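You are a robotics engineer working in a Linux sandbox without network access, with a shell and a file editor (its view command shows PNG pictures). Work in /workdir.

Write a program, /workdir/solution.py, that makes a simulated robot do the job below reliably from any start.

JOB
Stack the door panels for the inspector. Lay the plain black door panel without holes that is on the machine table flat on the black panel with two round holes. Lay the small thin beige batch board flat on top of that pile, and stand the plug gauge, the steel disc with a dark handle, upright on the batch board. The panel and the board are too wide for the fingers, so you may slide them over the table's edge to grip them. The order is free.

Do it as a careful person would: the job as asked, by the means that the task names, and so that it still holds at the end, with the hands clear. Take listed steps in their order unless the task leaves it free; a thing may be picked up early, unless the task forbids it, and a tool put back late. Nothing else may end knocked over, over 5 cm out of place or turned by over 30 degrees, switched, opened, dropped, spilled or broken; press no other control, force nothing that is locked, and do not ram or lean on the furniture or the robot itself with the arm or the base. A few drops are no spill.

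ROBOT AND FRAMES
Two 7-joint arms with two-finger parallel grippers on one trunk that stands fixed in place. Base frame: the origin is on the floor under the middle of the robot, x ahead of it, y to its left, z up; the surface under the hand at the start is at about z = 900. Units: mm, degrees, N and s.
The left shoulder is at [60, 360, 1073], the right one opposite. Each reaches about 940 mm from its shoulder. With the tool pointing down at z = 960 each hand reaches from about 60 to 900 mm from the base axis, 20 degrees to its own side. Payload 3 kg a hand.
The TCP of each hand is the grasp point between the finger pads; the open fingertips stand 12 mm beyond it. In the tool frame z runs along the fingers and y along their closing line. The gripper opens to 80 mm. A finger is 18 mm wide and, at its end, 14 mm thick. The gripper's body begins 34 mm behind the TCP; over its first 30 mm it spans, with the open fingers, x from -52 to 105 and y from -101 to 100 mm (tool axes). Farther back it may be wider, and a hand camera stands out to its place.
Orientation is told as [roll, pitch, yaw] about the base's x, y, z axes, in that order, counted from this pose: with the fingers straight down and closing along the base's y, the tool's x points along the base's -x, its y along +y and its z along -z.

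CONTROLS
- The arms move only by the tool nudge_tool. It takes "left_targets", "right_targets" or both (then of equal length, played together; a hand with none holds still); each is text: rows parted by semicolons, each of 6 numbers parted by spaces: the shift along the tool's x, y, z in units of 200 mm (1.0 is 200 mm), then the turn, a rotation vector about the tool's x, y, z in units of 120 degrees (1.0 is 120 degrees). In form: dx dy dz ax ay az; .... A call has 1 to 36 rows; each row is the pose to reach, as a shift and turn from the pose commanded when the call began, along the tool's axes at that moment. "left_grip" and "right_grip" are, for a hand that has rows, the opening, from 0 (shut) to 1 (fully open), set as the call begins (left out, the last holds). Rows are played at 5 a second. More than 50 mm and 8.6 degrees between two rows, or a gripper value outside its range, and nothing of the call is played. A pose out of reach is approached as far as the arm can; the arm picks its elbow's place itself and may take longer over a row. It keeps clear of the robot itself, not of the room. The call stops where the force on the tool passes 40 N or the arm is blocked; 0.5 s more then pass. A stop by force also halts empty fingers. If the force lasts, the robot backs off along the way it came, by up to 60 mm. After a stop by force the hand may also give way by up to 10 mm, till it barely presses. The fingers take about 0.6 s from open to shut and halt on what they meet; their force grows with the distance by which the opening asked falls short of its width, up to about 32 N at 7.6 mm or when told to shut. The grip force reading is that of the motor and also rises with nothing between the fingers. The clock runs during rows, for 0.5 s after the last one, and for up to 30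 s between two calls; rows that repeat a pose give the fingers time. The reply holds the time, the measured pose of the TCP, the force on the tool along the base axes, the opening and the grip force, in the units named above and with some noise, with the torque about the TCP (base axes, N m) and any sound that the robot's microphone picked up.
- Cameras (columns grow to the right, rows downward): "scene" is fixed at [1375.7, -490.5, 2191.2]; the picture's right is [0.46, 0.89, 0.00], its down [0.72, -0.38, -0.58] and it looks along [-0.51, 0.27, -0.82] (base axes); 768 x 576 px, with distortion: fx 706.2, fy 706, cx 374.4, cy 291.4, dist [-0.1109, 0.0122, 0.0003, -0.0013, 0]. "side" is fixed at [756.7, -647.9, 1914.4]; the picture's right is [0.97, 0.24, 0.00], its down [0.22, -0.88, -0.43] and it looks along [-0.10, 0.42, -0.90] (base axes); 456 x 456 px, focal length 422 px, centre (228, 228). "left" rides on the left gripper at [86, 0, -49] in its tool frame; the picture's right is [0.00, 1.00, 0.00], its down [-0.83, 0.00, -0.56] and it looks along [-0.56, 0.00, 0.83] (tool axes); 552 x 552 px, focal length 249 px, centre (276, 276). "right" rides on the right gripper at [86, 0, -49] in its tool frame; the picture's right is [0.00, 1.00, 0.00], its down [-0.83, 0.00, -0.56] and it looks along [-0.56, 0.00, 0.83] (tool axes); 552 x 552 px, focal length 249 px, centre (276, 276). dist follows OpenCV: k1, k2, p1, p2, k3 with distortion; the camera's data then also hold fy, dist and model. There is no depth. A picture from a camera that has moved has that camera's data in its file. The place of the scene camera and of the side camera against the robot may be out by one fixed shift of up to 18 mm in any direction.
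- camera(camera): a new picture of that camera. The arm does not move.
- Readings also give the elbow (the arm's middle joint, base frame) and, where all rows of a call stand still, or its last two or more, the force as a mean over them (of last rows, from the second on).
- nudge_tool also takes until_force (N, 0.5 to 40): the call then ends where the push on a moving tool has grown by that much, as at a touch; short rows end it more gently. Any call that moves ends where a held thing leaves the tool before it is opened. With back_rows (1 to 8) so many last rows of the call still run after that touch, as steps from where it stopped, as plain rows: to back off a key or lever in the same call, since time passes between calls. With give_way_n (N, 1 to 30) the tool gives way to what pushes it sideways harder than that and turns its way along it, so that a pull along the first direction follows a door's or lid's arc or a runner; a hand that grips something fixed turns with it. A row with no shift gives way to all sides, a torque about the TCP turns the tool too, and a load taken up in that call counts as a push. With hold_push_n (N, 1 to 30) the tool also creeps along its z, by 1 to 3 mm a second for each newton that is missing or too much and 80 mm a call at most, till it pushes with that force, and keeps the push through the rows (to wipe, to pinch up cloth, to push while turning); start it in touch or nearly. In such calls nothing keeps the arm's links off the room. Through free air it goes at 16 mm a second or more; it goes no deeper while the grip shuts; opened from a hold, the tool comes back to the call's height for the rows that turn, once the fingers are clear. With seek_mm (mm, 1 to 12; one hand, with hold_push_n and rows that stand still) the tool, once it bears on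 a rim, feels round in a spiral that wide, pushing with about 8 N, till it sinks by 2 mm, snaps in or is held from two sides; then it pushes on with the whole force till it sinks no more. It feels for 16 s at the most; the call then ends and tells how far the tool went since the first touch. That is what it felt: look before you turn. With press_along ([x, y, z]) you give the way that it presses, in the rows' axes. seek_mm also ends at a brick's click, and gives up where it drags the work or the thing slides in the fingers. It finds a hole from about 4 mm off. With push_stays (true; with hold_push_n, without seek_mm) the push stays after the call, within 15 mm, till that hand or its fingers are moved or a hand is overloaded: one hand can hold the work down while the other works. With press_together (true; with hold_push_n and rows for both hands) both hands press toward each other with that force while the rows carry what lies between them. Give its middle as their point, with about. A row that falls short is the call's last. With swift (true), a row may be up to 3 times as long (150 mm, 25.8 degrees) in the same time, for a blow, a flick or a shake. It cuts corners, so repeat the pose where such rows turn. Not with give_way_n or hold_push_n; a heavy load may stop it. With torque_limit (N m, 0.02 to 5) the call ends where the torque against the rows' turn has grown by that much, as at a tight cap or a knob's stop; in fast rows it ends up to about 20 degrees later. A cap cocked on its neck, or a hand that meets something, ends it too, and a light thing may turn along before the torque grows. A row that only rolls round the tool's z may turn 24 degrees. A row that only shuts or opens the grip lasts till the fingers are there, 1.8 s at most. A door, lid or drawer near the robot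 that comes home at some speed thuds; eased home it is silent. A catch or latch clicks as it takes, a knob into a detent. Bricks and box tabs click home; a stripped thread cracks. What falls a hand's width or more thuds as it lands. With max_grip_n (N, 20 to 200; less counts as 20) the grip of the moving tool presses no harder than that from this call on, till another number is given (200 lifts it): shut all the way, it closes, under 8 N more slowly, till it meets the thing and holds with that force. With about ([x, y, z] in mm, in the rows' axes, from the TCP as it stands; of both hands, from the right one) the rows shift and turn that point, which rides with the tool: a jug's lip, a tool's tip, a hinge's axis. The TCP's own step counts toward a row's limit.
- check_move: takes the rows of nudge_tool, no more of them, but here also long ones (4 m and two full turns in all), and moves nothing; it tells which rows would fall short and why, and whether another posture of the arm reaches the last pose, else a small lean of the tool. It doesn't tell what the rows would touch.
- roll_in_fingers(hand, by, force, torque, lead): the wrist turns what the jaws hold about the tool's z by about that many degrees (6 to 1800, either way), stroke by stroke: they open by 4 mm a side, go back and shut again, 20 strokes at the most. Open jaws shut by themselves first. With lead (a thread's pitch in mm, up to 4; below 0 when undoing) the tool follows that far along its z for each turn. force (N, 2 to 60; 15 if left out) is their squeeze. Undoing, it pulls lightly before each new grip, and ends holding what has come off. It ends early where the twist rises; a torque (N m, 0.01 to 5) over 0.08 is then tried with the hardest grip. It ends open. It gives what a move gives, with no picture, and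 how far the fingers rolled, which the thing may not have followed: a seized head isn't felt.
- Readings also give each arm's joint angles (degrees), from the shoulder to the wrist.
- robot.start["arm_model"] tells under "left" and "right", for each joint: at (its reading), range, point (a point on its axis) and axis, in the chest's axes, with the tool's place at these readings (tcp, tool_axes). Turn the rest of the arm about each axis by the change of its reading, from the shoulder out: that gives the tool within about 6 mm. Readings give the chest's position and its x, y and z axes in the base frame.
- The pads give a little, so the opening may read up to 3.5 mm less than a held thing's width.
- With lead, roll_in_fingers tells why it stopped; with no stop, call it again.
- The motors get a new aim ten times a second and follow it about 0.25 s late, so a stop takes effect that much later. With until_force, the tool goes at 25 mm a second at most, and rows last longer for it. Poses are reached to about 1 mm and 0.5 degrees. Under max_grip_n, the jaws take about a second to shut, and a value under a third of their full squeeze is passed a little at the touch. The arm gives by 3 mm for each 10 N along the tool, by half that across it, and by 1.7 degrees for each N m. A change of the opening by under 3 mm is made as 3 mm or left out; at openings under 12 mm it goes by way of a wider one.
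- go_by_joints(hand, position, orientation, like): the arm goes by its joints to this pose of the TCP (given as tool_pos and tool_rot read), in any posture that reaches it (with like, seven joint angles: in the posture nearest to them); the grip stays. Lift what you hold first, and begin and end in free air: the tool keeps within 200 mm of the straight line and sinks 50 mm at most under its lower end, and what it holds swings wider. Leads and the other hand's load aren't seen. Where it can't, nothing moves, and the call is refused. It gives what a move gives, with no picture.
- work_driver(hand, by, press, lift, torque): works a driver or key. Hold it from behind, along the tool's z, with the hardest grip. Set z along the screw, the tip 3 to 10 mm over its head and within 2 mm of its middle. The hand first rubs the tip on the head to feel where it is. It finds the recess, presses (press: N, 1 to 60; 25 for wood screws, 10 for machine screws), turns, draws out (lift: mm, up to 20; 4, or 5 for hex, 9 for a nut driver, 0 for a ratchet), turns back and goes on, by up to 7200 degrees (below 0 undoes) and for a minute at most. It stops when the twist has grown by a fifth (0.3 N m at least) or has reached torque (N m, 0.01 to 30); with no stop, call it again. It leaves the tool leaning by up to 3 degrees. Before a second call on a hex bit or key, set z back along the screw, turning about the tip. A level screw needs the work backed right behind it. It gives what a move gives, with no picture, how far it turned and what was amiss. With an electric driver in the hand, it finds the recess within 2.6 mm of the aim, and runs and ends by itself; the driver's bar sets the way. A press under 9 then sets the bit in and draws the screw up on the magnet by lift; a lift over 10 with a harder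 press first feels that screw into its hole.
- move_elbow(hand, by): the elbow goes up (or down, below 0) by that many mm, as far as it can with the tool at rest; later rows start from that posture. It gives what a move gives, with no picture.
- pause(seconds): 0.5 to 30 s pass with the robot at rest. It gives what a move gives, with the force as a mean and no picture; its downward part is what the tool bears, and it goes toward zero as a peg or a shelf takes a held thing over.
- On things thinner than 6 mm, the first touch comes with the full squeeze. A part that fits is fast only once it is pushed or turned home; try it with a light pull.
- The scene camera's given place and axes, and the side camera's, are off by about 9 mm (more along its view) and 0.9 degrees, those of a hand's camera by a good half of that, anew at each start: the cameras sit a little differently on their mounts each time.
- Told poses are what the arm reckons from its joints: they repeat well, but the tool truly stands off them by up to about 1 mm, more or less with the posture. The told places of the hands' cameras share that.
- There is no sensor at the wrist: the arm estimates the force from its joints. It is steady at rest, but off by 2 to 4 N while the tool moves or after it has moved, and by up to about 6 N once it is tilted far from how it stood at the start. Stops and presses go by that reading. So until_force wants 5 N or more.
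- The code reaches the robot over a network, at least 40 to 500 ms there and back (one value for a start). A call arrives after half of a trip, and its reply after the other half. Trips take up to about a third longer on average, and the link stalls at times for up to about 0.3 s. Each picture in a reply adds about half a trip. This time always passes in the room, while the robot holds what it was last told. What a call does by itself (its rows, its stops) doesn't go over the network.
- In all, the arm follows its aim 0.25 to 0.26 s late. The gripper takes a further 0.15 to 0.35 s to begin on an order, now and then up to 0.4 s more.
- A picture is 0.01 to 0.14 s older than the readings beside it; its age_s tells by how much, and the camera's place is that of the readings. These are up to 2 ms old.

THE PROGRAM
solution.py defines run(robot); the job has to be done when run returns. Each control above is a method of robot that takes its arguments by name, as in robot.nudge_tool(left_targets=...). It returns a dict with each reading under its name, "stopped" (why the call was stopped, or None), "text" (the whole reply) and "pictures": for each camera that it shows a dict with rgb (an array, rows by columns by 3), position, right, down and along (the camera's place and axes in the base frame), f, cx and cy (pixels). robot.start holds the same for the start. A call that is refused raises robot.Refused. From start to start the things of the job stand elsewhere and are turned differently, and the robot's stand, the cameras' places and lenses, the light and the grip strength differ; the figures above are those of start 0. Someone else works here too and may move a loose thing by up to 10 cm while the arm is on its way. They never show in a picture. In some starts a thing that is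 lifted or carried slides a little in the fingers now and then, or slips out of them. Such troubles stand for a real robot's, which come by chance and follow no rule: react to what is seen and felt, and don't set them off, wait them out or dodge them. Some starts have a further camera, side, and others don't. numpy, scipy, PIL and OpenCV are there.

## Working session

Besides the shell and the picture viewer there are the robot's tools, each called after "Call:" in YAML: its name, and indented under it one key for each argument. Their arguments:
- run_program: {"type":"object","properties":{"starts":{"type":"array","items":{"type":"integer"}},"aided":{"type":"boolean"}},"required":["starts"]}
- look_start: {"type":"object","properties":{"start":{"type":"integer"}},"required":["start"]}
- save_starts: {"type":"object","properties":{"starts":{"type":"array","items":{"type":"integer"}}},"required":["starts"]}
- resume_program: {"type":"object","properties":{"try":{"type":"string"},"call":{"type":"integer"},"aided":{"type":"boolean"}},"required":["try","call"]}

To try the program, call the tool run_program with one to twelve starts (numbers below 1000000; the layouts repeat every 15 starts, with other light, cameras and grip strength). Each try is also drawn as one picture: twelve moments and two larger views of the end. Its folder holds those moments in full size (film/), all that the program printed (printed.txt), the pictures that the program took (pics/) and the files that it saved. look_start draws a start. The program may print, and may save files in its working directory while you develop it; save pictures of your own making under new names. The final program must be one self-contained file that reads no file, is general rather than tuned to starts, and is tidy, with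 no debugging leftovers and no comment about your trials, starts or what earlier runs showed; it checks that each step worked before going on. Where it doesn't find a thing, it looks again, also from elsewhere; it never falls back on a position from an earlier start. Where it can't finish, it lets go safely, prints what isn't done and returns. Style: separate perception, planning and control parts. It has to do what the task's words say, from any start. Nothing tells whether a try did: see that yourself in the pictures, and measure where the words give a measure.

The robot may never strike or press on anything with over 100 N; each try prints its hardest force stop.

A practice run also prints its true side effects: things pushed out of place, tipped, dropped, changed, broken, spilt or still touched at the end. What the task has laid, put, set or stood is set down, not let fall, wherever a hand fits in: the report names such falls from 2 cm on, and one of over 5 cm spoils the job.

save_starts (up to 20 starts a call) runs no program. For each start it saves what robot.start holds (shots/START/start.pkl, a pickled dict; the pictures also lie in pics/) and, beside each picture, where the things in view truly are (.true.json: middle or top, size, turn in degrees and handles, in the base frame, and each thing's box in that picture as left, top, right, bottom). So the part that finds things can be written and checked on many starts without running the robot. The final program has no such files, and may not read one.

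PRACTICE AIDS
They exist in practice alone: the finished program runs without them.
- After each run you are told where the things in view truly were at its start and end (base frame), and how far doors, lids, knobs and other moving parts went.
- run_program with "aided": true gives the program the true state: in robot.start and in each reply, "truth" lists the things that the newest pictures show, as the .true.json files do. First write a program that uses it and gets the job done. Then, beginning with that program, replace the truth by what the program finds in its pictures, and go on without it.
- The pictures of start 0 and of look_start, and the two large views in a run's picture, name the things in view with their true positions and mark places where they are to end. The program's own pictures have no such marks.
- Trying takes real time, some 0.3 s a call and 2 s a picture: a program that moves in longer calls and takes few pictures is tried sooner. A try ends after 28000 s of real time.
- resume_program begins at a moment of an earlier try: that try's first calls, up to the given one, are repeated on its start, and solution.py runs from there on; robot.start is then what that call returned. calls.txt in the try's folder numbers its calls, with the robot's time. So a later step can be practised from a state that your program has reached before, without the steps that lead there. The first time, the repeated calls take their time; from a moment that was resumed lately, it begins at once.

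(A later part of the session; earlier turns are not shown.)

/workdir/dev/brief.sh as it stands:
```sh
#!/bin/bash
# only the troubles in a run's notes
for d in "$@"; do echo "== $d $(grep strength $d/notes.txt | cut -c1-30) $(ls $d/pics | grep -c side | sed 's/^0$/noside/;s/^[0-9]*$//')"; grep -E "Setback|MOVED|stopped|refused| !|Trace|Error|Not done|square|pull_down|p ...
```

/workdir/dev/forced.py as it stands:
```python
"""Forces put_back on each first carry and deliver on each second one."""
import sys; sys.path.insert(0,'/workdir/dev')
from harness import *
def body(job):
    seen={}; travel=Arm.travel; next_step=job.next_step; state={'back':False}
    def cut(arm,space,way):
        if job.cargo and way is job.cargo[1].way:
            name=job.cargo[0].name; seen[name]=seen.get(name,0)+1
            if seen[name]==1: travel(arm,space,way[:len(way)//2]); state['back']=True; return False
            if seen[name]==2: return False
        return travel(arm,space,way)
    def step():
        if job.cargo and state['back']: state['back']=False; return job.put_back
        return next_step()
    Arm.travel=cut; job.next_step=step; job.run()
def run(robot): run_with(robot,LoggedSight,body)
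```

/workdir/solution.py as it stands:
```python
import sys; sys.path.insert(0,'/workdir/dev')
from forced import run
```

```bash
cd /workdir; W=120 dev/brief.sh runs/034_* | grep -v " see "; for d in runs/034_*; do echo $d $(grep -c strayed $d/notes.txt) $(grep STEP $d/notes.txt | awk '{printf "%s%s ", $2, substr($3,3,2)}'); done
```

```text
== runs/034_start211 strength [27.4, 29.2] 
   [50] stopped in row 6 (left hand): the held thing left the tool; the commanded pose is now the measured one
   [68] stopped in row 8 (left hand): force at 40 N 
STEP put_back  264.5
STEP deliver  341.1
STEP square ('plain',) 413.4
   [227] stopped in row 5 (right hand): force at 40 N 
   [229] stopped in row 6 (right hand): force at 40 N 
   [230] stopped in row 10 (right hand): force at 40 N 
   [245] stopped in row 3 (right hand): force at 40 N 
   [279] stopped in row 4 (right hand): the held thing left the tool; the commanded pose is now the measured one
Setback: the held thing has slipped out of the fingers.
STEP deliver  688.0
   [351] stopped in row 4 (right hand): the held thing left the tool; the commanded pose is now the measured one
Setback: the held thing has slipped out of the fingers.
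STEP put_back  781.4
   [389] stopped in row 4 (right hand): the held thing left the tool; the commanded pose is now the measured one
Setback: the held thing has slipped out of the fingers.
   [408] stopped in row 4 (right hand): the held thing left the tool; the commanded pose is now the measured one
Setback: the held thing has slipped out of the fingers.
STEP deliver  891.8
== runs/034_start317 strength [19.6, 19.4] 
STEP put_back  369.9
STEP deliver  450.8
STEP square ('plain',) 531.1
   [219] MOVED board [887.0, 117.0, 903.0] -> [852.0, 33.0, 903.0] 89.0 89.0 0
Setback: the batch board is not where it was taken to be.
STEP put_back  772.2
STEP deliver  868.3
STEP put_back  963.4
STEP deliver  1013.3
== runs/034_start321 strength [30.1, 30.2] 
STEP put_back  190.3
STEP deliver  262.8
STEP square ('plain',) 310.0
STEP square ('plain',) 380.0
STEP put_back  533.0
STEP deliver  587.0
STEP put_back  679.3
STEP deliver  715.6
== runs/034_start327 strength [26.5, 25.8] 
   [44] stopped in row 10 (left hand): force at 40 N 
   [46] stopped in row 3 (left hand): force at 40 N 
   [48] stopped in row 10 (left hand): the held thing left the tool; the commanded pose is now the measured one
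STEP put_back  241.2
STEP deliver  311.3
STEP square ('plain',) 390.2
   [168] stopped in row 3 (left hand): force at 40 N 
STEP put_back  500.0
STEP deliver  610.9
STEP put_back  703.9
STEP deliver  782.4
runs/034_start211 0 prepare0 look_forbo fetch_flatpl look_forpl fetch_flatpl look_forpl fetch_flatpl put_back4. look_forpl fetch_flatpl deliver1. look_forpl squarepl look_forpl fetch_flatbo look_forbo fetch_flatbo look_forbo fetch_flatbo look_forbo fetch_flatbo look_forbo fetch_flatbo look_forbo fetch_flatbo look_forbo fetch_flatbo deliver8. look_forbo fetch_gauge5. look_forga fetch_gauge3. put_back1. look_forga fetch_gauge4. look_forga fetch_gauge8. look_forga fetch_gauge1. deliver1. look_forga retire3.
runs/034_start317 0 prepare0 look_forpl look_forbo look_forga fetch_flatpl look_forpl fetch_flatpl look_forpl fetch_flatpl look_forpl fetch_flatpl look_forpl fetch_flatpl put_back9. look_forpl fetch_flatpl deliver0. look_forpl squarepl look_forpl fetch_flatbo fetch_flatbo look_forbo fetch_flatbo look_forbo fetch_flatbo put_back2. look_forbo fetch_flatbo deliver8. look_forbo fetch_gauge3. put_back3. look_forga fetch_gauge7. deliver13 look_forga retire52
runs/034_start321 0 prepare0 look_forpl look_forga fetch_flatpl look_forpl fetch_flatpl put_back0. look_forpl fetch_flatpl deliver2. look_forpl squarepl look_forpl squarepl look_forpl fetch_flatbo look_forbo fetch_flatbo put_back3. look_forbo fetch_flatbo deliver7. look_forbo fetch_gauge7. put_back9. look_forga fetch_gauge7. deliver5. look_forga retire2.
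runs/034_start327 0 prepare0 look_forga fetch_flatpl look_forpl fetch_flatpl look_forpl fetch_flatpl put_back1. look_forpl fetch_flatpl deliver1. look_forpl squarepl look_forpl fetch_flatbo look_forbo fetch_flatbo put_back0. look_forbo fetch_flatbo deliver0. look_forbo fetch_gauge6. put_back3. look_forga fetch_gauge0. deliver2. look_forga retire0.
```

```bash
cd /workdir; cat > build.py <<'E'
import glob,sys
def source():
    return '\n\n'.join(open(f).read().rstrip('\n')+'\n' for f in sorted(glob.glob('/workdir/parts/*.py')))
if __name__=='__main__':
    s=source(); open('/workdir/dev/sol.py','w').write(s)
    final=''.join(l for l in s.splitlines(True) if not l.rstrip().endswith('# DEV'))
    open('/workdir/dev/final.py','w').write(final)
    if 'lib' not in sys.argv: open('/workdir/solution.py','w').write(final)
E
cat > dev/lint.py <<'E'
import ast,re,sys,collections
src=open('/workdir/dev/final.py').read(); tree=ast.parse(src)
uses=collections.Counter()
for n in ast.walk(tree):
    if isinstance(n,ast.Name) and isinstance(n.ctx,ast.Load): uses[n.id]+=1
    if isinstance(n,ast.Attribute) and isinstance(n.ctx,ast.Load): uses[n.attr]+=1
defs=[]
for n in ast.walk(tree):
    if isinstance(n,(ast.FunctionDef,ast.ClassDef)): defs.append(n.name)
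    if isinstance(n,(ast.Import,ast.ImportFrom)): defs+=[a.asname or a.name for a in n.names]
    if isinstance(n,ast.Attribute) and isinstance(n.ctx,ast.Store): defs.append(n.attr)
    if isinstance(n,(ast.Module,ast.ClassDef)):
        for m in n.body:
            for t in (m.targets if isinstance(m,ast.Assign) else [m.target] if isinstance(m,ast.AnnAssign) else []):
                defs+=[x.id for x in ast.walk(t) if isinstance(x,ast.Name)]
print('unused',sorted({d for d in defs if not uses[d] and not d.startswith('__')}))
for f in ast.walk(tree):
    if isinstance(f,ast.FunctionDef):
        loads={n.id for n in ast.walk(f) if isinstance(n,ast.Name) and isinstance(n.ctx,ast.Load)}
        st={n.id for n in ast.walk(f) if isinstance(n,ast.Name) and isinstance(n.ctx,ast.Store)}|{a.arg for a in f.args.args}
        u=st-loads-{'_','self'}
        if u: print('locals',f.name,u)
print('long',[(i+1,len(l)) for i,l in enumerate(src.splitlines()) if len(l)>120]); print(len(src.splitlines()),'lines')
print([l.strip() for l in src.splitlines() if 'print(' in l or 'DEBUG' in l])
E
python3 build.py lib; python3 dev/lint.py; cat parts/10_geometry.py; sed -n 1,58p parts/20_robot_model.py
```

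```text
unused ['board', 'plain']
locals sighting {'z'}
long [(505, 125), (888, 122), (894, 123), (985, 125), (1010, 121), (1065, 121), (1081, 122), (1206, 125), (1231, 123), (1901, 124), (2098, 121), (2106, 121), (2125, 124), (2140, 123), (2257, 122), (2261, 126), (2484, 123), (2487, 125), (2703, 124), (2810, 124)]
2955 lines
['print(f"Setback: {setback}.")', 'print(f"Not done: {\'; \'.join(undone)}." if undone else "Done: the pile is stacked and the hands are clear.")']
# ======================================================================================
# Geometry
# ======================================================================================

AHEAD, LEFT, UP = np.eye(3)
TOOL_DOWN = np.diag([-1.0, 1.0, -1.0])


def unit(v):
    v = np.asarray(v, float)
    return v / np.linalg.norm(v, axis=-1, keepdims=True)


def wrap(angle, period=360.0):
    """The angle brought into -period/2 .. period/2."""
    return (angle + period / 2) % period - period / 2


def heading_vector(heading):
    return np.array([math.cos(math.radians(heading)), math.sin(math.radians(heading)), 0.0])


def heading_of(v):
    return math.degrees(math.atan2(v[1], v[0]))


def dot(a, b):
    return (a * b).sum(-1)


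def leading(flags):
    """How many of the flags are true before the first that is not."""
    return len(flags) if np.all(flags) else int(np.argmin(flags))


def cross_matrix(v):
    return np.array([[0, -v[2], v[1]], [v[2], 0, -v[0]], [-v[1], v[0], 0]])


def turn_about(axis, degrees):
    """The rotation about a unit axis by one angle, or one for each of many."""
    cross, angle = cross_matrix(axis), np.radians(degrees)[..., None, None]
    return np.eye(3) + np.sin(angle) * cross + (1 - np.cos(angle)) * (cross @ cross)


def frame(position=(0, 0, 0), axes=None):
    """A pose as a 4 x 4 matrix."""
    pose = np.eye(4)
    pose[:3, 3] = position
    if axes is not None:
        pose[:3, :3] = axes
    return pose


def frames(positions, axes):
    poses = np.tile(np.eye(4), (len(positions), 1, 1))
    poses[:, :3, 3], poses[:, :3, :3] = positions, axes
    return poses


def flat_frame(x, y, z, yaw):
    return frame((x, y, z), turn_about(UP, yaw))


def place_of(pose):
    """The x, y and yaw of a pose."""
    return np.array([*pose[:2, 3], heading_of(pose[:3, 1]) - 90])


def place_frames(places, height=0.0):
    return frames(places * (1, 1, 0) + height * UP, turn_about(UP, places[:, 2]))


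def rest_of(pose):
    """The height and tilt of a pose."""
    return inverse(place_frames(place_of(pose)[None])[0]) @ pose


def moved_to(pose, place):
    """The pose with the same height and tilt at another place."""
    return place_frames(place[None])[0] @ rest_of(pose)


def is_upright(pose):
    return pose[2, 2] > 0.7


def inverse(pose):
    return frame(-pose[:3, :3].T @ pose[:3, 3], pose[:3, :3].T)


def apply(pose, points):
    return np.asarray(points, float) @ pose[:3, :3].T + pose[:3, 3]


def shifted(pose, by):
    """The pose moved by a vector of the base frame."""
    return frame(pose[:3, 3] + by, pose[:3, :3])


def backed_off(pose, distance):
    """The tool pose drawn back along the fingers."""
    return shifted(pose, -distance * pose[:3, 2])


def pose_gap(a, b):
    """Distance in mm and angle in degrees between two poses."""
    cosine = (np.trace(a[:3, :3].T @ b[:3, :3]) - 1) / 2
    return np.linalg.norm(a[:3, 3] - b[:3, 3]), math.degrees(math.acos(min(1.0, max(-1.0, cosine))))


def nearest_pose(poses, pose):
    """The number of the one among the poses that is most like this one."""
    return int(np.argmin([sum(pose_gap(pose, other)) for other in poses]))


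def interpolate(start, poses, step=40.0, turn=7.0):
    """Straight ways from start through the poses, cut into short steps (start left out)."""
    steps = []
    for end in poses:
        distance, angle = pose_gap(start, end)
        count = max(1, math.ceil(max(distance / step, angle / turn) - 1e-6))
        shares = np.arange(1, count + 1)[:, None] / count
        twist = Rotation.from_matrix(start[:3, :3].T @ end[:3, :3]).as_rotvec()
        steps.append(frames(start[:3, 3] + shares * (end[:3, 3] - start[:3, 3]),
                            start[:3, :3] @ Rotation.from_rotvec(shares * twist).as_matrix()))
        start = end
    return np.concatenate(steps)


def subdivide(corners, steps):
    """Straight ways through rows of numbers, cut so that no number changes by more than its step."""
    corners = np.asarray(corners, float)
    parts = [corners[:1]]
    for start, end in itertools.pairwise(corners):
        count = max(1, math.ceil(np.max(np.abs(end - start) / steps)))
        parts.append(np.linspace(start, end, count + 1)[1:])
    return np.concatenate(parts)


def tool_axes(heading, pitch, roll):
    """Axes of a tool that points along a heading, pitched below the level.

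    With roll 0 the fingers close level and the hand camera is on the underside; with roll
    90 or -90 one finger is above the other.
    """
    ahead = heading_vector(heading)
    z = ahead * math.cos(math.radians(pitch)) - UP * math.sin(math.radians(pitch))
    y = turn_about(z, roll) @ heading_vector(heading + 90)
    return np.column_stack([cross_matrix(y) @ z, y, z])


@dataclass(frozen=True)
class Block:
    """A box given by the pose of its middle and its size."""
    pose: np.ndarray
    size: tuple

    @staticmethod
    def spanning(pose, x, y, z):
        """The box that spans these ranges along the axes of a pose."""
        low, high = np.array([x, y, z], float).T
        return Block(pose @ frame((low + high) / 2), tuple(high - low))

    @property
    def middle(self):
        return self.pose[:3, 3]

    @property
    def yaw(self):
        return heading_of(self.pose[:3, 0])

    @property
    def top(self):
        return self.middle[2] + self.size[2] / 2

    def grown(self, by):
        return Block(self.pose, tuple(np.add(self.size, 2 * by)))

    def outline(self, grow=0.0):
        """The corners of the top face, counter-clockwise."""
        x, y, z = np.array(self.size) / 2 + [grow, grow, 0]
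        return apply(self.pose, [(x, y, z), (-x, y, z), (-x, -y, z), (x, -y, z)])

    def covers(self, point, margin=0.0):
        """Whether a point lies over or under the box, at least margin inside its outline."""
        local = apply(inverse(self.pose), point)
        return np.all(np.abs(local[..., :2]) <= np.array(self.size[:2]) / 2 - margin, axis=-1)

    def gap_to(self, other):
        """A lower bound of the level distance between two flat boxes (below 0: they overlap)."""
        gaps = []
        for a, b in ((self, other), (other, self)):
            corners = apply(inverse(a.pose), b.outline())[:, :2]
            half = np.array(a.size[:2]) / 2
            gaps += [*(corners.min(0) - half), *(-half - corners.max(0))]
        return max(gaps)
# ======================================================================================
# Model of the robot: kinematics and shape
# ======================================================================================

HANDS = ("left", "right")
FINGERTIP = 12.0            # the fingertips stand this far beyond the TCP
FINGER_THICKNESS = 14.0
PALM = 34.0                 # the gripper's body begins this far behind the TCP
FULL_OPENING = 80.0
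HAND_CAMERA = frame((86, 0, -49), np.array([[0, 1, 0], [-0.829, 0, -0.559], [-0.559, 0, 0.829]]).T)

# Balls that fill the right arm (the left is its mirror image): link, place from the shoulder
# with all joints at zero, radius.
ARM_BALLS = np.array([
    (1, 0, -70, 0, 60), (1, 0, -30, -50, 60), (1, 0, 0, -120, 60),
    (2, 0, 70, 0, 60), (2, 0, 0, 0, 62), (2, 0, 30, 60, 60), (2, 0, 0, 125, 60), (2, 0, 0, 180, 58),
    (3, 0, 0, 225, 60), (3, 35, 25, 270, 58), (3, 82, 58, 316, 55), (3, 82, 10, 316, 55),
    (4, 82, -58, 316, 55), (4, 40, -25, 365, 58), (4, 0, 0, 412, 58),
    (5, 0, 0, 470, 58), (5, 0, 35, 515, 52), (5, 0, 70, 560, 42), (5, 0, 85, 605, 40),
    (5, 0, 90, 650, 42), (5, 0, 75, 700, 54),
    (6, 0, 0, 700, 54), (6, -45, 0, 700, 52), (6, -88, 0, 660, 50), (6, -88, 0, 710, 50),
    (7, -88, 0, 760, 48), (7, -88, 0, 790, 46)], float)

# Balls that fill the gripper's body and its camera: place in the tool frame, radius.
HAND_BALLS = np.array(
    [(x, y, -46, 13) for x in (-10, 10) for y in (-89, -60, -30, 0, 30, 60, 89)]
    + [(0, y, -75, 30) for y in (-73, -37, 0, 37, 73)]
    + [(0, -62, -118, 28), (0, 62, -118, 28), (-32, 0, -68, 28), (50, 0, -72, 24), (86, 0, -56, 30)], float)

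# Balls that hold the wrist, on the tool's axis, with some room to spare.
WRIST_BALLS = np.array([(0, 0, -117, 56), (0, 0, -147, 58), (0, 0, -197, 60), (0, 0, -247, 60)], float)

# Balls that fill one finger: x, distance from the pad's face, z in the tool frame, radius.
FINGER_BALLS = np.array([(-3, 7, 5, 7.5), (3, 7, 5, 7.5), (0, 9, -8, 10), (0, 15, -24, 12)], float)

# The stand that carries the arms, and its mast: ranges of x, y and z in the base frame.
STAND = [((-230, 155), (-495, 495), (680, 742)),
         ((-235, -155), (-40, 40), (740, 1500)), ((-280, -60), (-130, 130), (1470, 1750)),
         ((-95, 135), (270, 450), (740, 830)), ((-95, 135), (-450, -270), (740, 830)),
         ((-10, 130), (290, 430), (830, 900)), ((-10, 130), (-430, -290), (830, 900))]


def turned(axis, angles, vectors):
    """Vectors turned about one axis, each by its own angle in radians."""
    along = dot(vectors, axis)[..., None] * axis
    return (along + np.cos(angles)[..., None] * (vectors - along)
            + np.sin(angles)[..., None] * (vectors @ cross_matrix(axis).T))


def angle_about(axis, start, end):
    """The turn about an axis that takes one vector to the other."""
    return np.arctan2(dot(start @ cross_matrix(axis).T, end),
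                      dot(start, end) - dot(start, axis) * dot(end, axis))


def angles_for(axis, vector, direction, wanted):
    """The two turns of a vector that give it the wanted part along a direction (NaN if none)."""
    fixed = dot(vector, axis) * dot(direction, axis)
```

```bash
cd /workdir; cat parts/40_views.py parts/42_shapes.py parts/44_search.py
```

```text
# ======================================================================================
# Perception: pictures
# ======================================================================================

DIRECTIONS = 12             # edges are sorted into this many directions
COLOURS = ("dark", "black", "warm", "not warm", "beige")
COARSE = 4                  # what hides the table is worked out for every fourth pixel


def mount_frame(error):
    """The small shift (mm) and turn (degrees) by which a camera sits off its told pose."""
    return frame(error[:3], Rotation.from_rotvec(error[3:], degrees=True).as_matrix())


def edge_masks(tones, valid):
    """For each direction, the pixels on an edge that runs about that way."""
    slopes = np.stack([cv2.Sobel(tones, cv2.CV_32F, *order, scale=1e4 / 8) for order in ((1, 0), (0, 1))])
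    strongest = (slopes ** 2).sum(0).argmax(-1)
    across, down = np.take_along_axis(slopes, strongest[None, ..., None], -1)[..., 0]
    faint = max(120.0, 1.5 * float(np.median(np.hypot(across, down)[valid])))
    edges = (cv2.Canny(across.astype(np.int16), down.astype(np.int16), faint, 2 * faint, L2gradient=True) > 0) & valid
    directions = np.degrees(np.arctan2(-across[edges], down[edges]))
    masks = np.zeros((DIRECTIONS, *edges.shape), bool)
    masks[:, edges] = np.abs(wrap(directions - np.arange(DIRECTIONS)[:, None] * 180 / DIRECTIONS, 180)) < 19
    return list(masks)


def colour_masks(rgb, tones):
    """The pixels of each of the COLOURS, with the camera's colour cast taken out."""
    brightness, warmth = rgb.mean(-1), tones[..., 0] - tones[..., 2]
    warmth -= np.percentile(warmth[::COARSE, ::COARSE], 30)
    warm = warmth > 0.17
    return [(brightness < 170) & ~warm, (brightness < 110) & ~warm, warm, ~warm, (brightness > 90) & warm]


class View:
    """One picture, freed of its distortion, with its edges and colours."""

    def __init__(self, camera, picture, error):
        """error is what is known of how the camera sits off its told pose."""
        self.camera, self.error, self.focus = camera, error, picture["f"]
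        axes = np.column_stack([picture[axis] for axis in ("right", "down", "along")])
        self.told_pose = frame(picture["position"], Rotation.from_matrix(axes).as_matrix())
        self.rgb, self.valid, self.centre = self._straightened(picture)
        self.size = self.valid.shape[::-1]
        tones = np.log(cv2.GaussianBlur(self.rgb.astype(np.float32), (0, 0), 0.7) + 20)
        self.lightness = tones.mean(-1)
        # for each direction of edges and each colour: how far each pixel is from the nearest such pixel
        self.gaps = np.array([np.minimum(cv2.distanceTransform(np.uint8(~mask), cv2.DIST_L2, 5), 1000)
                              for mask in edge_masks(tones, self.valid) + colour_masks(self.rgb, tones)])

    @staticmethod
    def _straightened(picture):
        """The picture as a pinhole camera would take it, which of its pixels are real, and its centre."""
        rgb, border = np.asarray(picture["rgb"], np.uint8), 32 if "dist" in picture else 2
        f, cx, cy = picture["f"], picture["cx"] - 0.5, picture["cy"] - 0.5
        lens = np.array([[f, 0, cx], [0, picture.get("fy", f), cy], [0, 0, 1]])
        pinhole = np.array([[f, 0, cx + border], [0, f, cy + border], [0, 0, 1]])
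        maps = cv2.initUndistortRectifyMap(lens, np.array(picture.get("dist", [0] * 5), float), None, pinhole,
                                           [side + 2 * border for side in rgb.shape[1::-1]], cv2.CV_32FC1)
        real = cv2.remap(np.ones(rgb.shape[:2], np.uint8), *maps, cv2.INTER_NEAREST)
        return (cv2.remap(rgb, *maps, cv2.INTER_LINEAR, borderMode=cv2.BORDER_REPLICATE),
                cv2.erode(real, np.ones((5, 5)), borderValue=0) > 0, pinhole[:2, 2])

    @property
    def pose(self):
        return self.told_pose @ mount_frame(self.error)

    def pixels(self, x, y):
        """Rows and columns for picture coordinates (in focal lengths), kept within the picture."""
        return tuple(np.clip(value * self.focus + np.float32(centre + 0.5), 0, side - 1).astype(np.int32)
                     for value, centre, side in zip((y, x), self.centre[::-1], self.valid.shape))

    @cached_property
    def _rays(self):
        columns, rows = np.meshgrid(*(np.arange(COARSE / 2, side + COARSE / 2, COARSE) for side in self.size))
        return np.float32(np.stack([columns - self.centre[0], rows - self.centre[1], np.full(rows.shape, self.focus)],
                                   axis=-1) / self.focus)

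    def box_depths(self, blocks):
        """A coarse picture of how far ahead of the camera the nearest of these boxes is."""
        depths = np.full(self._rays.shape[:2], np.inf, np.float32)
        for block in blocks:
            camera = np.float32(inverse(block.pose) @ self.pose)
            with np.errstate(divide="ignore", invalid="ignore"):
                slowness = 1 / np.einsum("ij,rcj->irc", camera[:3, :3], self._rays)
                middles = -camera[:3, 3, None, None] * slowness
                halves = np.abs(np.float32(block.size)[:, None, None] / 2 * slowness)
                enters, leaves = (middles - halves).max(0), (middles + halves).min(0)
            depths = np.where((0 < enters) & (enters < leaves), np.minimum(depths, enters), depths)
        return depths

    def ball_depths(self, balls):
        """The same for balls."""
        depths, directions = np.full(self._rays.shape[:2], np.inf, np.float32), np.float32(unit(self._rays))
        for middle, radius in zip(np.float32(apply(inverse(self.pose), balls[:, :3])), balls[:, 3]):
            if middle @ middle > radius ** 2:
                hit = directions @ middle > math.sqrt(middle @ middle - radius ** 2)
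                depths[hit] = np.minimum(depths[hit], middle[2] - radius / 2)
        return depths
# ======================================================================================
# Perception: what the machine and the things look like
# ======================================================================================

@dataclass(frozen=True)
class Shape:
    """The edges and the spots of colour by which something is known, in its own frame."""
    edges: np.ndarray
    spots: dict                 # colour: points; the first colour is that of its middle, too
    lever: float                # how far its edges are from the axis about which it may be turned
    period: float               # it looks the same after a turn of so many degrees
    stride: float               # mm between the places that a search tries first
    clearness: float            # the share of its edges that a picture usually shows
    lighter: np.ndarray = None  # points that are lighter than the spots of its first colour

    @property
    def body(self):
        """The first colour and its spots."""
        return next(iter(self.spots.items()))


def edge_rows(points, pieces, face, other_face, weight, offset=0.0):
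    """Samples of edges as rows of 14 numbers.

    The point, the piece of edge that it stands for, the normals of the two faces that meet there (it
    shows if one of them does), its weight, and how far aside it is seen (on something round).
    """
    rows = np.zeros((len(points), 14), np.float32)
    for columns, values in zip(np.split(rows, (3, 6, 9, 12, 13), axis=1),
                               (points, pieces, face, other_face, weight, offset)):
        columns[:] = values
    return rows


def line_edge(start, end, spacing, face, other_face, weight=1.0, offset=0.0):
    way = np.subtract(end, start)
    count = max(1, round(np.linalg.norm(way) / spacing))
    points = start + (np.arange(count)[:, None] + 0.5) / count * way
    return edge_rows(points, way / count, face, other_face, weight, offset)


def rim_edges(corners, spacing, face=None, weight=1.0):
    """A level outline; it shows with that face, or where the wall on its right-hand side does."""
    ends = np.roll(corners, -1, 0)
    return np.concatenate([line_edge(start, end, spacing, wall, wall if face is None else face, weight)
                           for start, end, wall in zip(corners, ends, unit(np.cross(ends - corners, UP)))])


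def box_edges(x, y, z, spacing):
    """The top and the foot of a box that spans these ranges."""
    top = Block.spanning(np.eye(4), x, y, z).outline()
    return np.concatenate([rim_edges(top, spacing, UP), rim_edges(top - (z[1] - z[0]) * UP, spacing)])


def ring_edges(middle, radius, count, face=None, weight=1.0):
    outward = turn_about(UP, np.arange(count) * 360 / count)[:, :, 0]
    return edge_rows(middle + radius * outward, np.cross(UP, outward) * 2 * math.pi * radius / count,
                     outward, outward if face is None else face, weight)


def post_edges(foot, height, radius, spacing):
    """The two sides of an upright cylinder."""
    return np.concatenate([line_edge(foot, foot + height * UP, spacing, AHEAD, -AHEAD, offset=side * radius)
                           for side in (-1, 1)])


def spot_grid(xs, ys, zs):
    return np.array(list(itertools.product(xs, ys, zs)), np.float32)


def panel_shape(bored):
    x, y, z = ((-side / 2, side / 2) for side in PANEL_SIZE)
    field = Block.spanning(np.eye(4), (-132, 132), (-65, 65), z).outline()
    edges = [box_edges(x, y, z, 20), rim_edges(field[::-1], 22, weight=0.6)]
    spots = {"dark": spot_grid((-165, -80, 0, 80, 165), (-80, 0, 80), z[1:])}
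    if not bored:
        return Shape(np.concatenate(edges), spots | {"not warm": spot_grid((-121, 121), (-90, 90), z[1:])},
                     180, 180, 20, 0.9)
    holes = spot_grid((-121.5, 121.5), (-90,), z[1:])
    return Shape(np.concatenate(edges + [ring_edges(hole, 17.5, 8, UP) for hole in holes]),
                 spots | {"warm": holes}, 180, 360, 20, 0.9)


def board_shape():
    top = Block(np.eye(4), BOARD_SIZE).outline()
    return Shape(rim_edges(top, 10, UP), {"beige": spot_grid((-60, 0, 60), (-20, 0, 20), top[:1, 2])}, 70, 180, 10, 0.9)


def gauge_shape():
    foot = -GAUGE_SIZE[2] / 2 * UP
    disc = foot + 12.5 * UP
    edges = [post_edges(foot + 20 * UP, 55, 10.5, 6), ring_edges(-foot, 10, 14, UP), ring_edges(disc, 17.5, 20, UP),
             ring_edges(disc, 7.5, 8), ring_edges(foot, 17.5, 14, weight=0.5)]
    return Shape(np.concatenate(edges), {"black": spot_grid((0,), (0,), (-5, 10, 25))}, 0, 0, 6, 0.8,
                 lighter=ring_edges(disc, 14, 8)[:, :3])


def machine_shape():
    edges = [line_edge((0, -1500, 0), (0, 638, 0), 40, UP, -AHEAD),
             box_edges((347, 373), (-113, 240), (0, 16), 25),                   # the fence
             box_edges((277, 537), (-1270, -1092), (0, 24), 40),                # the hinge tray
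             box_edges((564, 602), (-879, -359), (134, 332), 40)]               # the control box
    edges += [line_edge((x, y, 134), (x, y, 332), 30, np.sign(x - 583) * AHEAD, np.sign(y + 619) * LEFT)
              for x in (564, 602) for y in (-879, -359)]
    for head in np.array([(145, 0, 236), (145, 244, 236)]):
        edges += [post_edges(head, 64, 42, 20), ring_edges(head, 42, 14), post_edges(head + 150 * UP, 90, 23, 30)]
    return Shape(np.concatenate(edges), {}, 700, 360, 25, 0.7)


SHAPES = {"machine": machine_shape(), "bored": panel_shape(True), "plain": panel_shape(False),
          "board": board_shape(), "gauge": gauge_shape()}
LYING_GAUGE = replace(SHAPES["gauge"], lever=40, period=360, stride=8,
                      lighter=spot_grid((-16,), (-7, 0, 7), (-35, -30)))        # the top of the disc's rim

# In the tool frame, but for y: where the back of a finger's pad meets the finger, as the hand's camera sees it.
PAD_BORDER = np.concatenate([np.linspace((8, 0, -2.8), (8, 0, 9.2), 8), np.linspace((6, 0, -4.8), (-8, 0, -4.8), 8)])
PAD_THICKNESS = 10.0
# ======================================================================================
# Perception: finding a shape in one picture
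# ======================================================================================

NEIGHBOURS = np.array(list(itertools.product((-1, 0, 1), repeat=3)), float)
CHANCE = 0.5                # a place whose quality is under this speaks against the thing


@dataclass(frozen=True)
class Sighting:
    """Where one picture shows a thing."""
    camera: str
    error: np.ndarray           # of the camera's mount, as it was taken to be
    distance: float
    place: np.ndarray
    covariance: np.ndarray
    sensitivity: np.ndarray     # how the place changes with the error of the camera's mount
    extent: float               # how many pixels of its edges ought to show
    share: float                # how much of the whole thing that is
    quality: float              # about 1 if they do show and its colours are right
    calibrates: bool = True     # whether it is safe enough from mistakes to tell how the camera sits

    @property
    def evidence(self):
        return self.extent * (self.quality - CHANCE)

    @property
    def is_good(self):
        return self.quality > 0.72 and self.extent > 40 and self.share > 0.1

    @property
    def is_whole(self):
        """Whether it is enough to know the thing by."""
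        return self.is_good and self.share > 0.55


class Matcher:
    """Rates places (x, y and yaw) of a shape by how well they fit one picture."""

    BLUR = 1.5                  # pixels by which an edge may be off at the best

    def __init__(self, view, shape, rest, depths):
        """rest is the shape's height and tilt, as a pose; depths tell what hides it."""
        self.view, self.shape, self.rest, self.depths = view, shape, rest, depths
        self.camera = view.pose

    def _poses(self, places, mount=np.eye(4)):
        """The shape's poses in the camera's frame."""
        return np.float32(inverse(self.camera @ mount) @ place_frames(places) @ self.rest)

    @staticmethod
    def _turned(poses, vectors):
        return (poses[:, :3, :3].reshape(-1, 3) @ vectors.T).reshape(len(poses), 3, -1).swapaxes(0, 1)

    def _project(self, poses, points):
        """Picture coordinates (in focal lengths) and depths of points, for each pose."""
        x, y, z = self._turned(poses, points) + poses[:, :3, 3].T[..., None]
        z = np.maximum(z, 1)
        return x / z, y / z, z

    def _edges(self, poses, edges):
        """Picture coordinates, depths and pieces (in pixels) of edge samples, and whether they face the camera."""
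        points, pieces, face, other_face, _, offsets = np.split(edges, (3, 6, 9, 12, 13), axis=1)
        x, y, z = self._project(poses, points)
        along = self._turned(poses, pieces)
        across, down = (along[0] - x * along[2]) / z, (along[1] - y * along[2]) / z
        if offsets.any():
            # the plane through the eye and a cylinder's axis has the normal (down, -across, slant)
            slant = y * across - x * down
            aside = offsets.T * np.sqrt(across ** 2 + down ** 2 + slant ** 2) / (across ** 2 + down ** 2 + 1e-12) / z
            x, y = x + aside * down, y - aside * across
        eyes = -np.einsum("kij,ki->kj", poses[:, :3, :3], poses[:, :3, 3])
        facing = (eyes @ face.T > dot(face, points)) | (eyes @ other_face.T > dot(other_face, points))
        return x, y, z, across * self.view.focus, down * self.view.focus, facing

    def _look_up(self, layers, x, y, z, tolerance):
        """Whether the picture can show these points, and how near they come to what is wanted there."""
        view = self.view
        row, column = view.pixels(x, y)
        shown = view.valid[row, column] & (z > 30) & (z < self.depths[row // COARSE, column // COARSE])
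        slack = np.maximum(tolerance * view.focus / z, self.BLUR)
        return shown, np.exp(-0.5 * (view.gaps[layers, row, column] / slack) ** 2)

    def _colour(self, poses, colour, points, tolerance):
        return self._look_up(DIRECTIONS + COLOURS.index(colour), *self._project(poses, points), tolerance)

    def _match(self, poses, tolerance, every=1):
        """For each pose: the edge samples' weights, which of them are shown and matched, and the quality."""
        edges = self.shape.edges[::every]
        x, y, z, across, down, facing = self._edges(poses, edges)
        layers = np.rint(np.arctan2(down, across) * (DIRECTIONS / math.pi)).astype(np.int32) % DIRECTIONS
        shown, matches = self._look_up(layers, x, y, z, tolerance)
        lengths = np.minimum(np.hypot(across, down), np.linalg.norm(edges[:, 3:6], axis=1))
        weights = lengths * (every * edges[:, 12]) * facing
        quality = dot(weights * shown, matches) / (dot(weights, shown) + 1e-6) / self.shape.clearness
        for colour, points in self.shape.spots.items():
            in_sight, right = self._colour(poses, colour, points, tolerance)
            quality -= 1.5 * dot(in_sight, 1 - right) / (in_sight.sum(1) + 0.5)
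        if self.shape.lighter is not None:
            light, dark = (self.view.lightness[self.view.pixels(*self._project(poses, points)[:2])].mean(1)
                           for points in (self.shape.lighter, self.shape.body[1]))
            steepness = unit(poses[:, :3, 3]) @ -self.camera[2, :3]      # seen from low down, steel mirrors the room
            quality -= np.clip(1.5 * (0.25 - light + dark), 0, 0.5) * np.clip((steepness - 0.4) / 0.3, 0, 1)
        return weights, shown, matches, quality

    def evidence(self, places, tolerance, every=1):
        rated = (self._match(self._poses(part), tolerance, every)
                 for part in np.array_split(places, len(places) // 500 + 1))
        return np.concatenate([dot(weights, shown) * (quality - CHANCE) for weights, shown, _, quality in rated])

    def steps(self, step):
        """A step in x, y and yaw that moves the shape's edges by about so many mm."""
        return np.array([step, step, math.degrees(step / self.shape.lever) if self.shape.lever else 0.0])

    def _climb(self, places, step, finest=0.5, cost=lambda places: 0.0):
        """The best place near these, which lie about a step apart."""
        while True:
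            best = places[np.argsort(cost(places) - self.evidence(places, 0.6 * step))[:10]]
            if step <= finest:
                return best[0]
            step /= 2
            places = np.unique(np.round((best[:, None] + NEIGHBOURS * self.steps(step)).reshape(-1, 3), 3), axis=0)

    def near(self, place, reach):
        """The sighting of the shape within about so many mm of a place."""
        count = min(5, math.ceil(reach / 5))
        offsets = np.array(list(itertools.product(range(-count, count + 1), repeat=3))) * self.steps(reach / count)
        weights, shown, _, _ = self._match(self._poses(place[None]), reach)

        def cost(places):
            away = (places - place) / np.maximum(self.steps(reach), 1e-6)
            return 0.04 * (dot(weights, shown) + 30) * dot(away, away)

        return self.sighting(self._climb(np.unique(place + offsets, axis=0), reach / count, cost=cost))

    def likely_places(self, middles):
        """The best few places of the shape with its middle at one of these points, a stride apart."""
        stride, (colour, spots) = self.shape.stride, self.shape.body
        places = np.column_stack([middles[:, :2], np.zeros(len(middles))])
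        shown, right = self._colour(self._poses(places), colour, spots.mean(0)[None], 0.6 * stride)
        yaws = np.arange(0, self.shape.period, self.steps(stride)[2]) if self.shape.lever else np.zeros(1)
        places = (places[(shown & (right > 0.4))[:, 0], None] + yaws[:, None] * UP).reshape(-1, 3)
        if not len(places):
            return []
        peaks = distinct(places, self.evidence(places, 0.6 * stride, every=2), self.steps(2.5 * stride), 12)
        return [self._climb(peak + NEIGHBOURS * self.steps(stride / 2), stride / 2, finest=1.5) for peak in peaks]

    def sighting(self, place):
        poses = self._poses(place[None])
        (weights,), (shown,), (matches,), (quality,) = self._match(poses, 0.0)
        x, y, z, across, down, _ = self._edges(poses, self.shape.edges)
        moved_x, moved_y = self._edges(np.concatenate(
            [self._poses(place + 0.1 * np.eye(3)),
             *(self._poses(place[None], mount_frame(error)) for error in 0.1 * np.eye(6))]), self.shape.edges)[:2]
        slopes = ((moved_x - x) * down - (moved_y - y) * across) * self.view.focus / 0.1 / (np.hypot(across, down) + 1e-6)
        information = (slopes * (weights * shown * (matches > 0.5)) / 30) @ np.float64(slopes.T)
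        covariance = np.linalg.inv(information[:3, :3] + np.eye(3) / 100 ** 2)
        extent = dot(weights, shown)
        colours_shown = all(self._colour(poses, *spots, 0.0)[0].any() for spots in self.shape.spots.items())
        return Sighting(self.view.camera, self.view.error, np.linalg.norm(poses[0, :3, 3]), place, covariance,
                        covariance @ information[:3, 3:], extent, colours_shown * extent / (weights.sum() + 1e-6), quality)


def distinct(places, scores, apart, most):
    """The best places that differ from each other by more than so much."""
    places, chosen = places[np.argsort(-scores)[:4000]], []
    while len(places) and len(chosen) < most:
        chosen.append(places[0])
        places = places[(np.abs(places - places[0]) > apart).any(1)]
    return chosen


def hand_camera_shift(view, opening):
    """How far a hand's camera sits off its told place, by the borders between light fingers and dark pads.

    None if they are not seen.
    """
    def lightness(shifts, aside):
        border = np.concatenate([PAD_BORDER + side * (opening / 2 + PAD_THICKNESS + aside) * LEFT for side in (1, -1)])
        points = apply(inverse(HAND_CAMERA), border) - shifts[:, None]
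        columns, rows = (points[..., :2] / points[..., 2:] * view.focus + view.centre).T
        return ndimage.map_coordinates(view.lightness, (rows, columns), order=1, mode="nearest").mean(0)

    best = np.zeros(3)
    for step, count in ((1.0, 22), (0.2, 5)):
        shifts = best + step * np.array(list(itertools.product(range(-count, count + 1), repeat=3)))
        contrast = lightness(shifts, 0.6) - lightness(shifts, -0.6)
        best = shifts[contrast.argmax()]
    return best if contrast.max() > 0.4 else None
```

```bash
cd /workdir; awk 'length>120 && !/# DEV$/ {print FILENAME":"FNR": "$0}' parts/*.py
```

```text
parts/30_workplace.py:101:             return level @ (frame((0, 0, floor + 14), turn_about(LEFT, 96)) if lying else frame((0, 0, floor + size[2] / 2)))
parts/44_search.py:155:         slopes = ((moved_x - x) * down - (moved_y - y) * across) * self.view.focus / 0.1 / (np.hypot(across, down) + 1e-6)
parts/44_search.py:161:                         covariance @ information[:3, 3:], extent, colours_shown * extent / (weights.sum() + 1e-6), quality)
parts/45_belief.py:61:         return math.sqrt(abs(offs @ (np.linalg.solve(staying, offs) - np.linalg.solve(staying + freedom @ freedom.T, offs))))
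parts/46_sight.py:6: HIDING_PARTS = ("near bit", "far bit", "near head", "far head", "head carriers", "carrier arms", "control box", "gantry")
parts/46_sight.py:61:             wide = matcher.near(place_of(pose), reach) if close.quality < 0.95 and close.extent and reach > 10 else close
parts/46_sight.py:77:         return max((Guess(place_frames(place[None], TABLE_HEIGHT)[0], [matcher.near(place, 50.0) for matcher in matchers])
parts/46_sight.py:203:         poses = [moved_to(pose, matcher.near(place_of(pose), self.FARTHEST_MOVE).place) for matcher in finder.matchers(pose)]
parts/46_sight.py:231:                         and finder.layout.depth_of(guess.pose[:3, 3]) > 0), key=lambda guess: guess.evidence, default=best)
parts/54_skills.py:212:         levers = np.abs(np.cross(corners[1:], drags).sum(1)[:, None] - np.cross(drawn[1:], drags.sum(1)[:, None]))[..., 2].T
parts/54_skills.py:409:         self.grips = [EdgeGrip(self.kind, roll, tilt) for tilt in (50, self.kind.release_tilt + 4) for roll in (90, -90)]
parts/54_skills.py:417:         return fit_courses(space, [course for course in self._lay_courses(grip) if self._is_free(space, course, "ease")])
parts/54_skills.py:436:         return space.hand_clearance(course.steps).min() >= 0.5 and standing.clearance_of(space.load.balls, poses).min() >= 6
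parts/54_skills.py:451:                 courses.append(Course(course.legs | {"lift": [ends[lacks.argmin()]]}, cost + 2 * lacks.min(), place=place))
parts/54_skills.py:568:         middles = apply(layout.machine, list(itertools.product((150, 250, 350), along + np.arange(-400, 401, 100), [20])))
parts/54_skills.py:572:         fits = [fit for hand, grip in itertools.product(self.spaces, self.LYING_GRIPS) if GaugeTransfer.puts(self, hand, grip)
parts/70_control.py:154:         """Goes some steps along a way, by rows where the arm keeps to it by itself, else by its joints; gives how many."""
parts/70_control.py:157:         needed = np.minimum(np.minimum.accumulate(space.clearance(way)), min(15, space.clearance(self.posture[None])[0])) - 6
parts/80_job.py:66:             return self.deliver if self.sight.is_seen(SUPPORTS[self.cargo[0].name]) and self.failures < 3 else self.put_back
parts/80_job.py:176:         fingers, balls = zip(*(hand_hiders(arm.model, arm.posture, arm.pose, arm.width) for arm in self.body.arms.values()))
```

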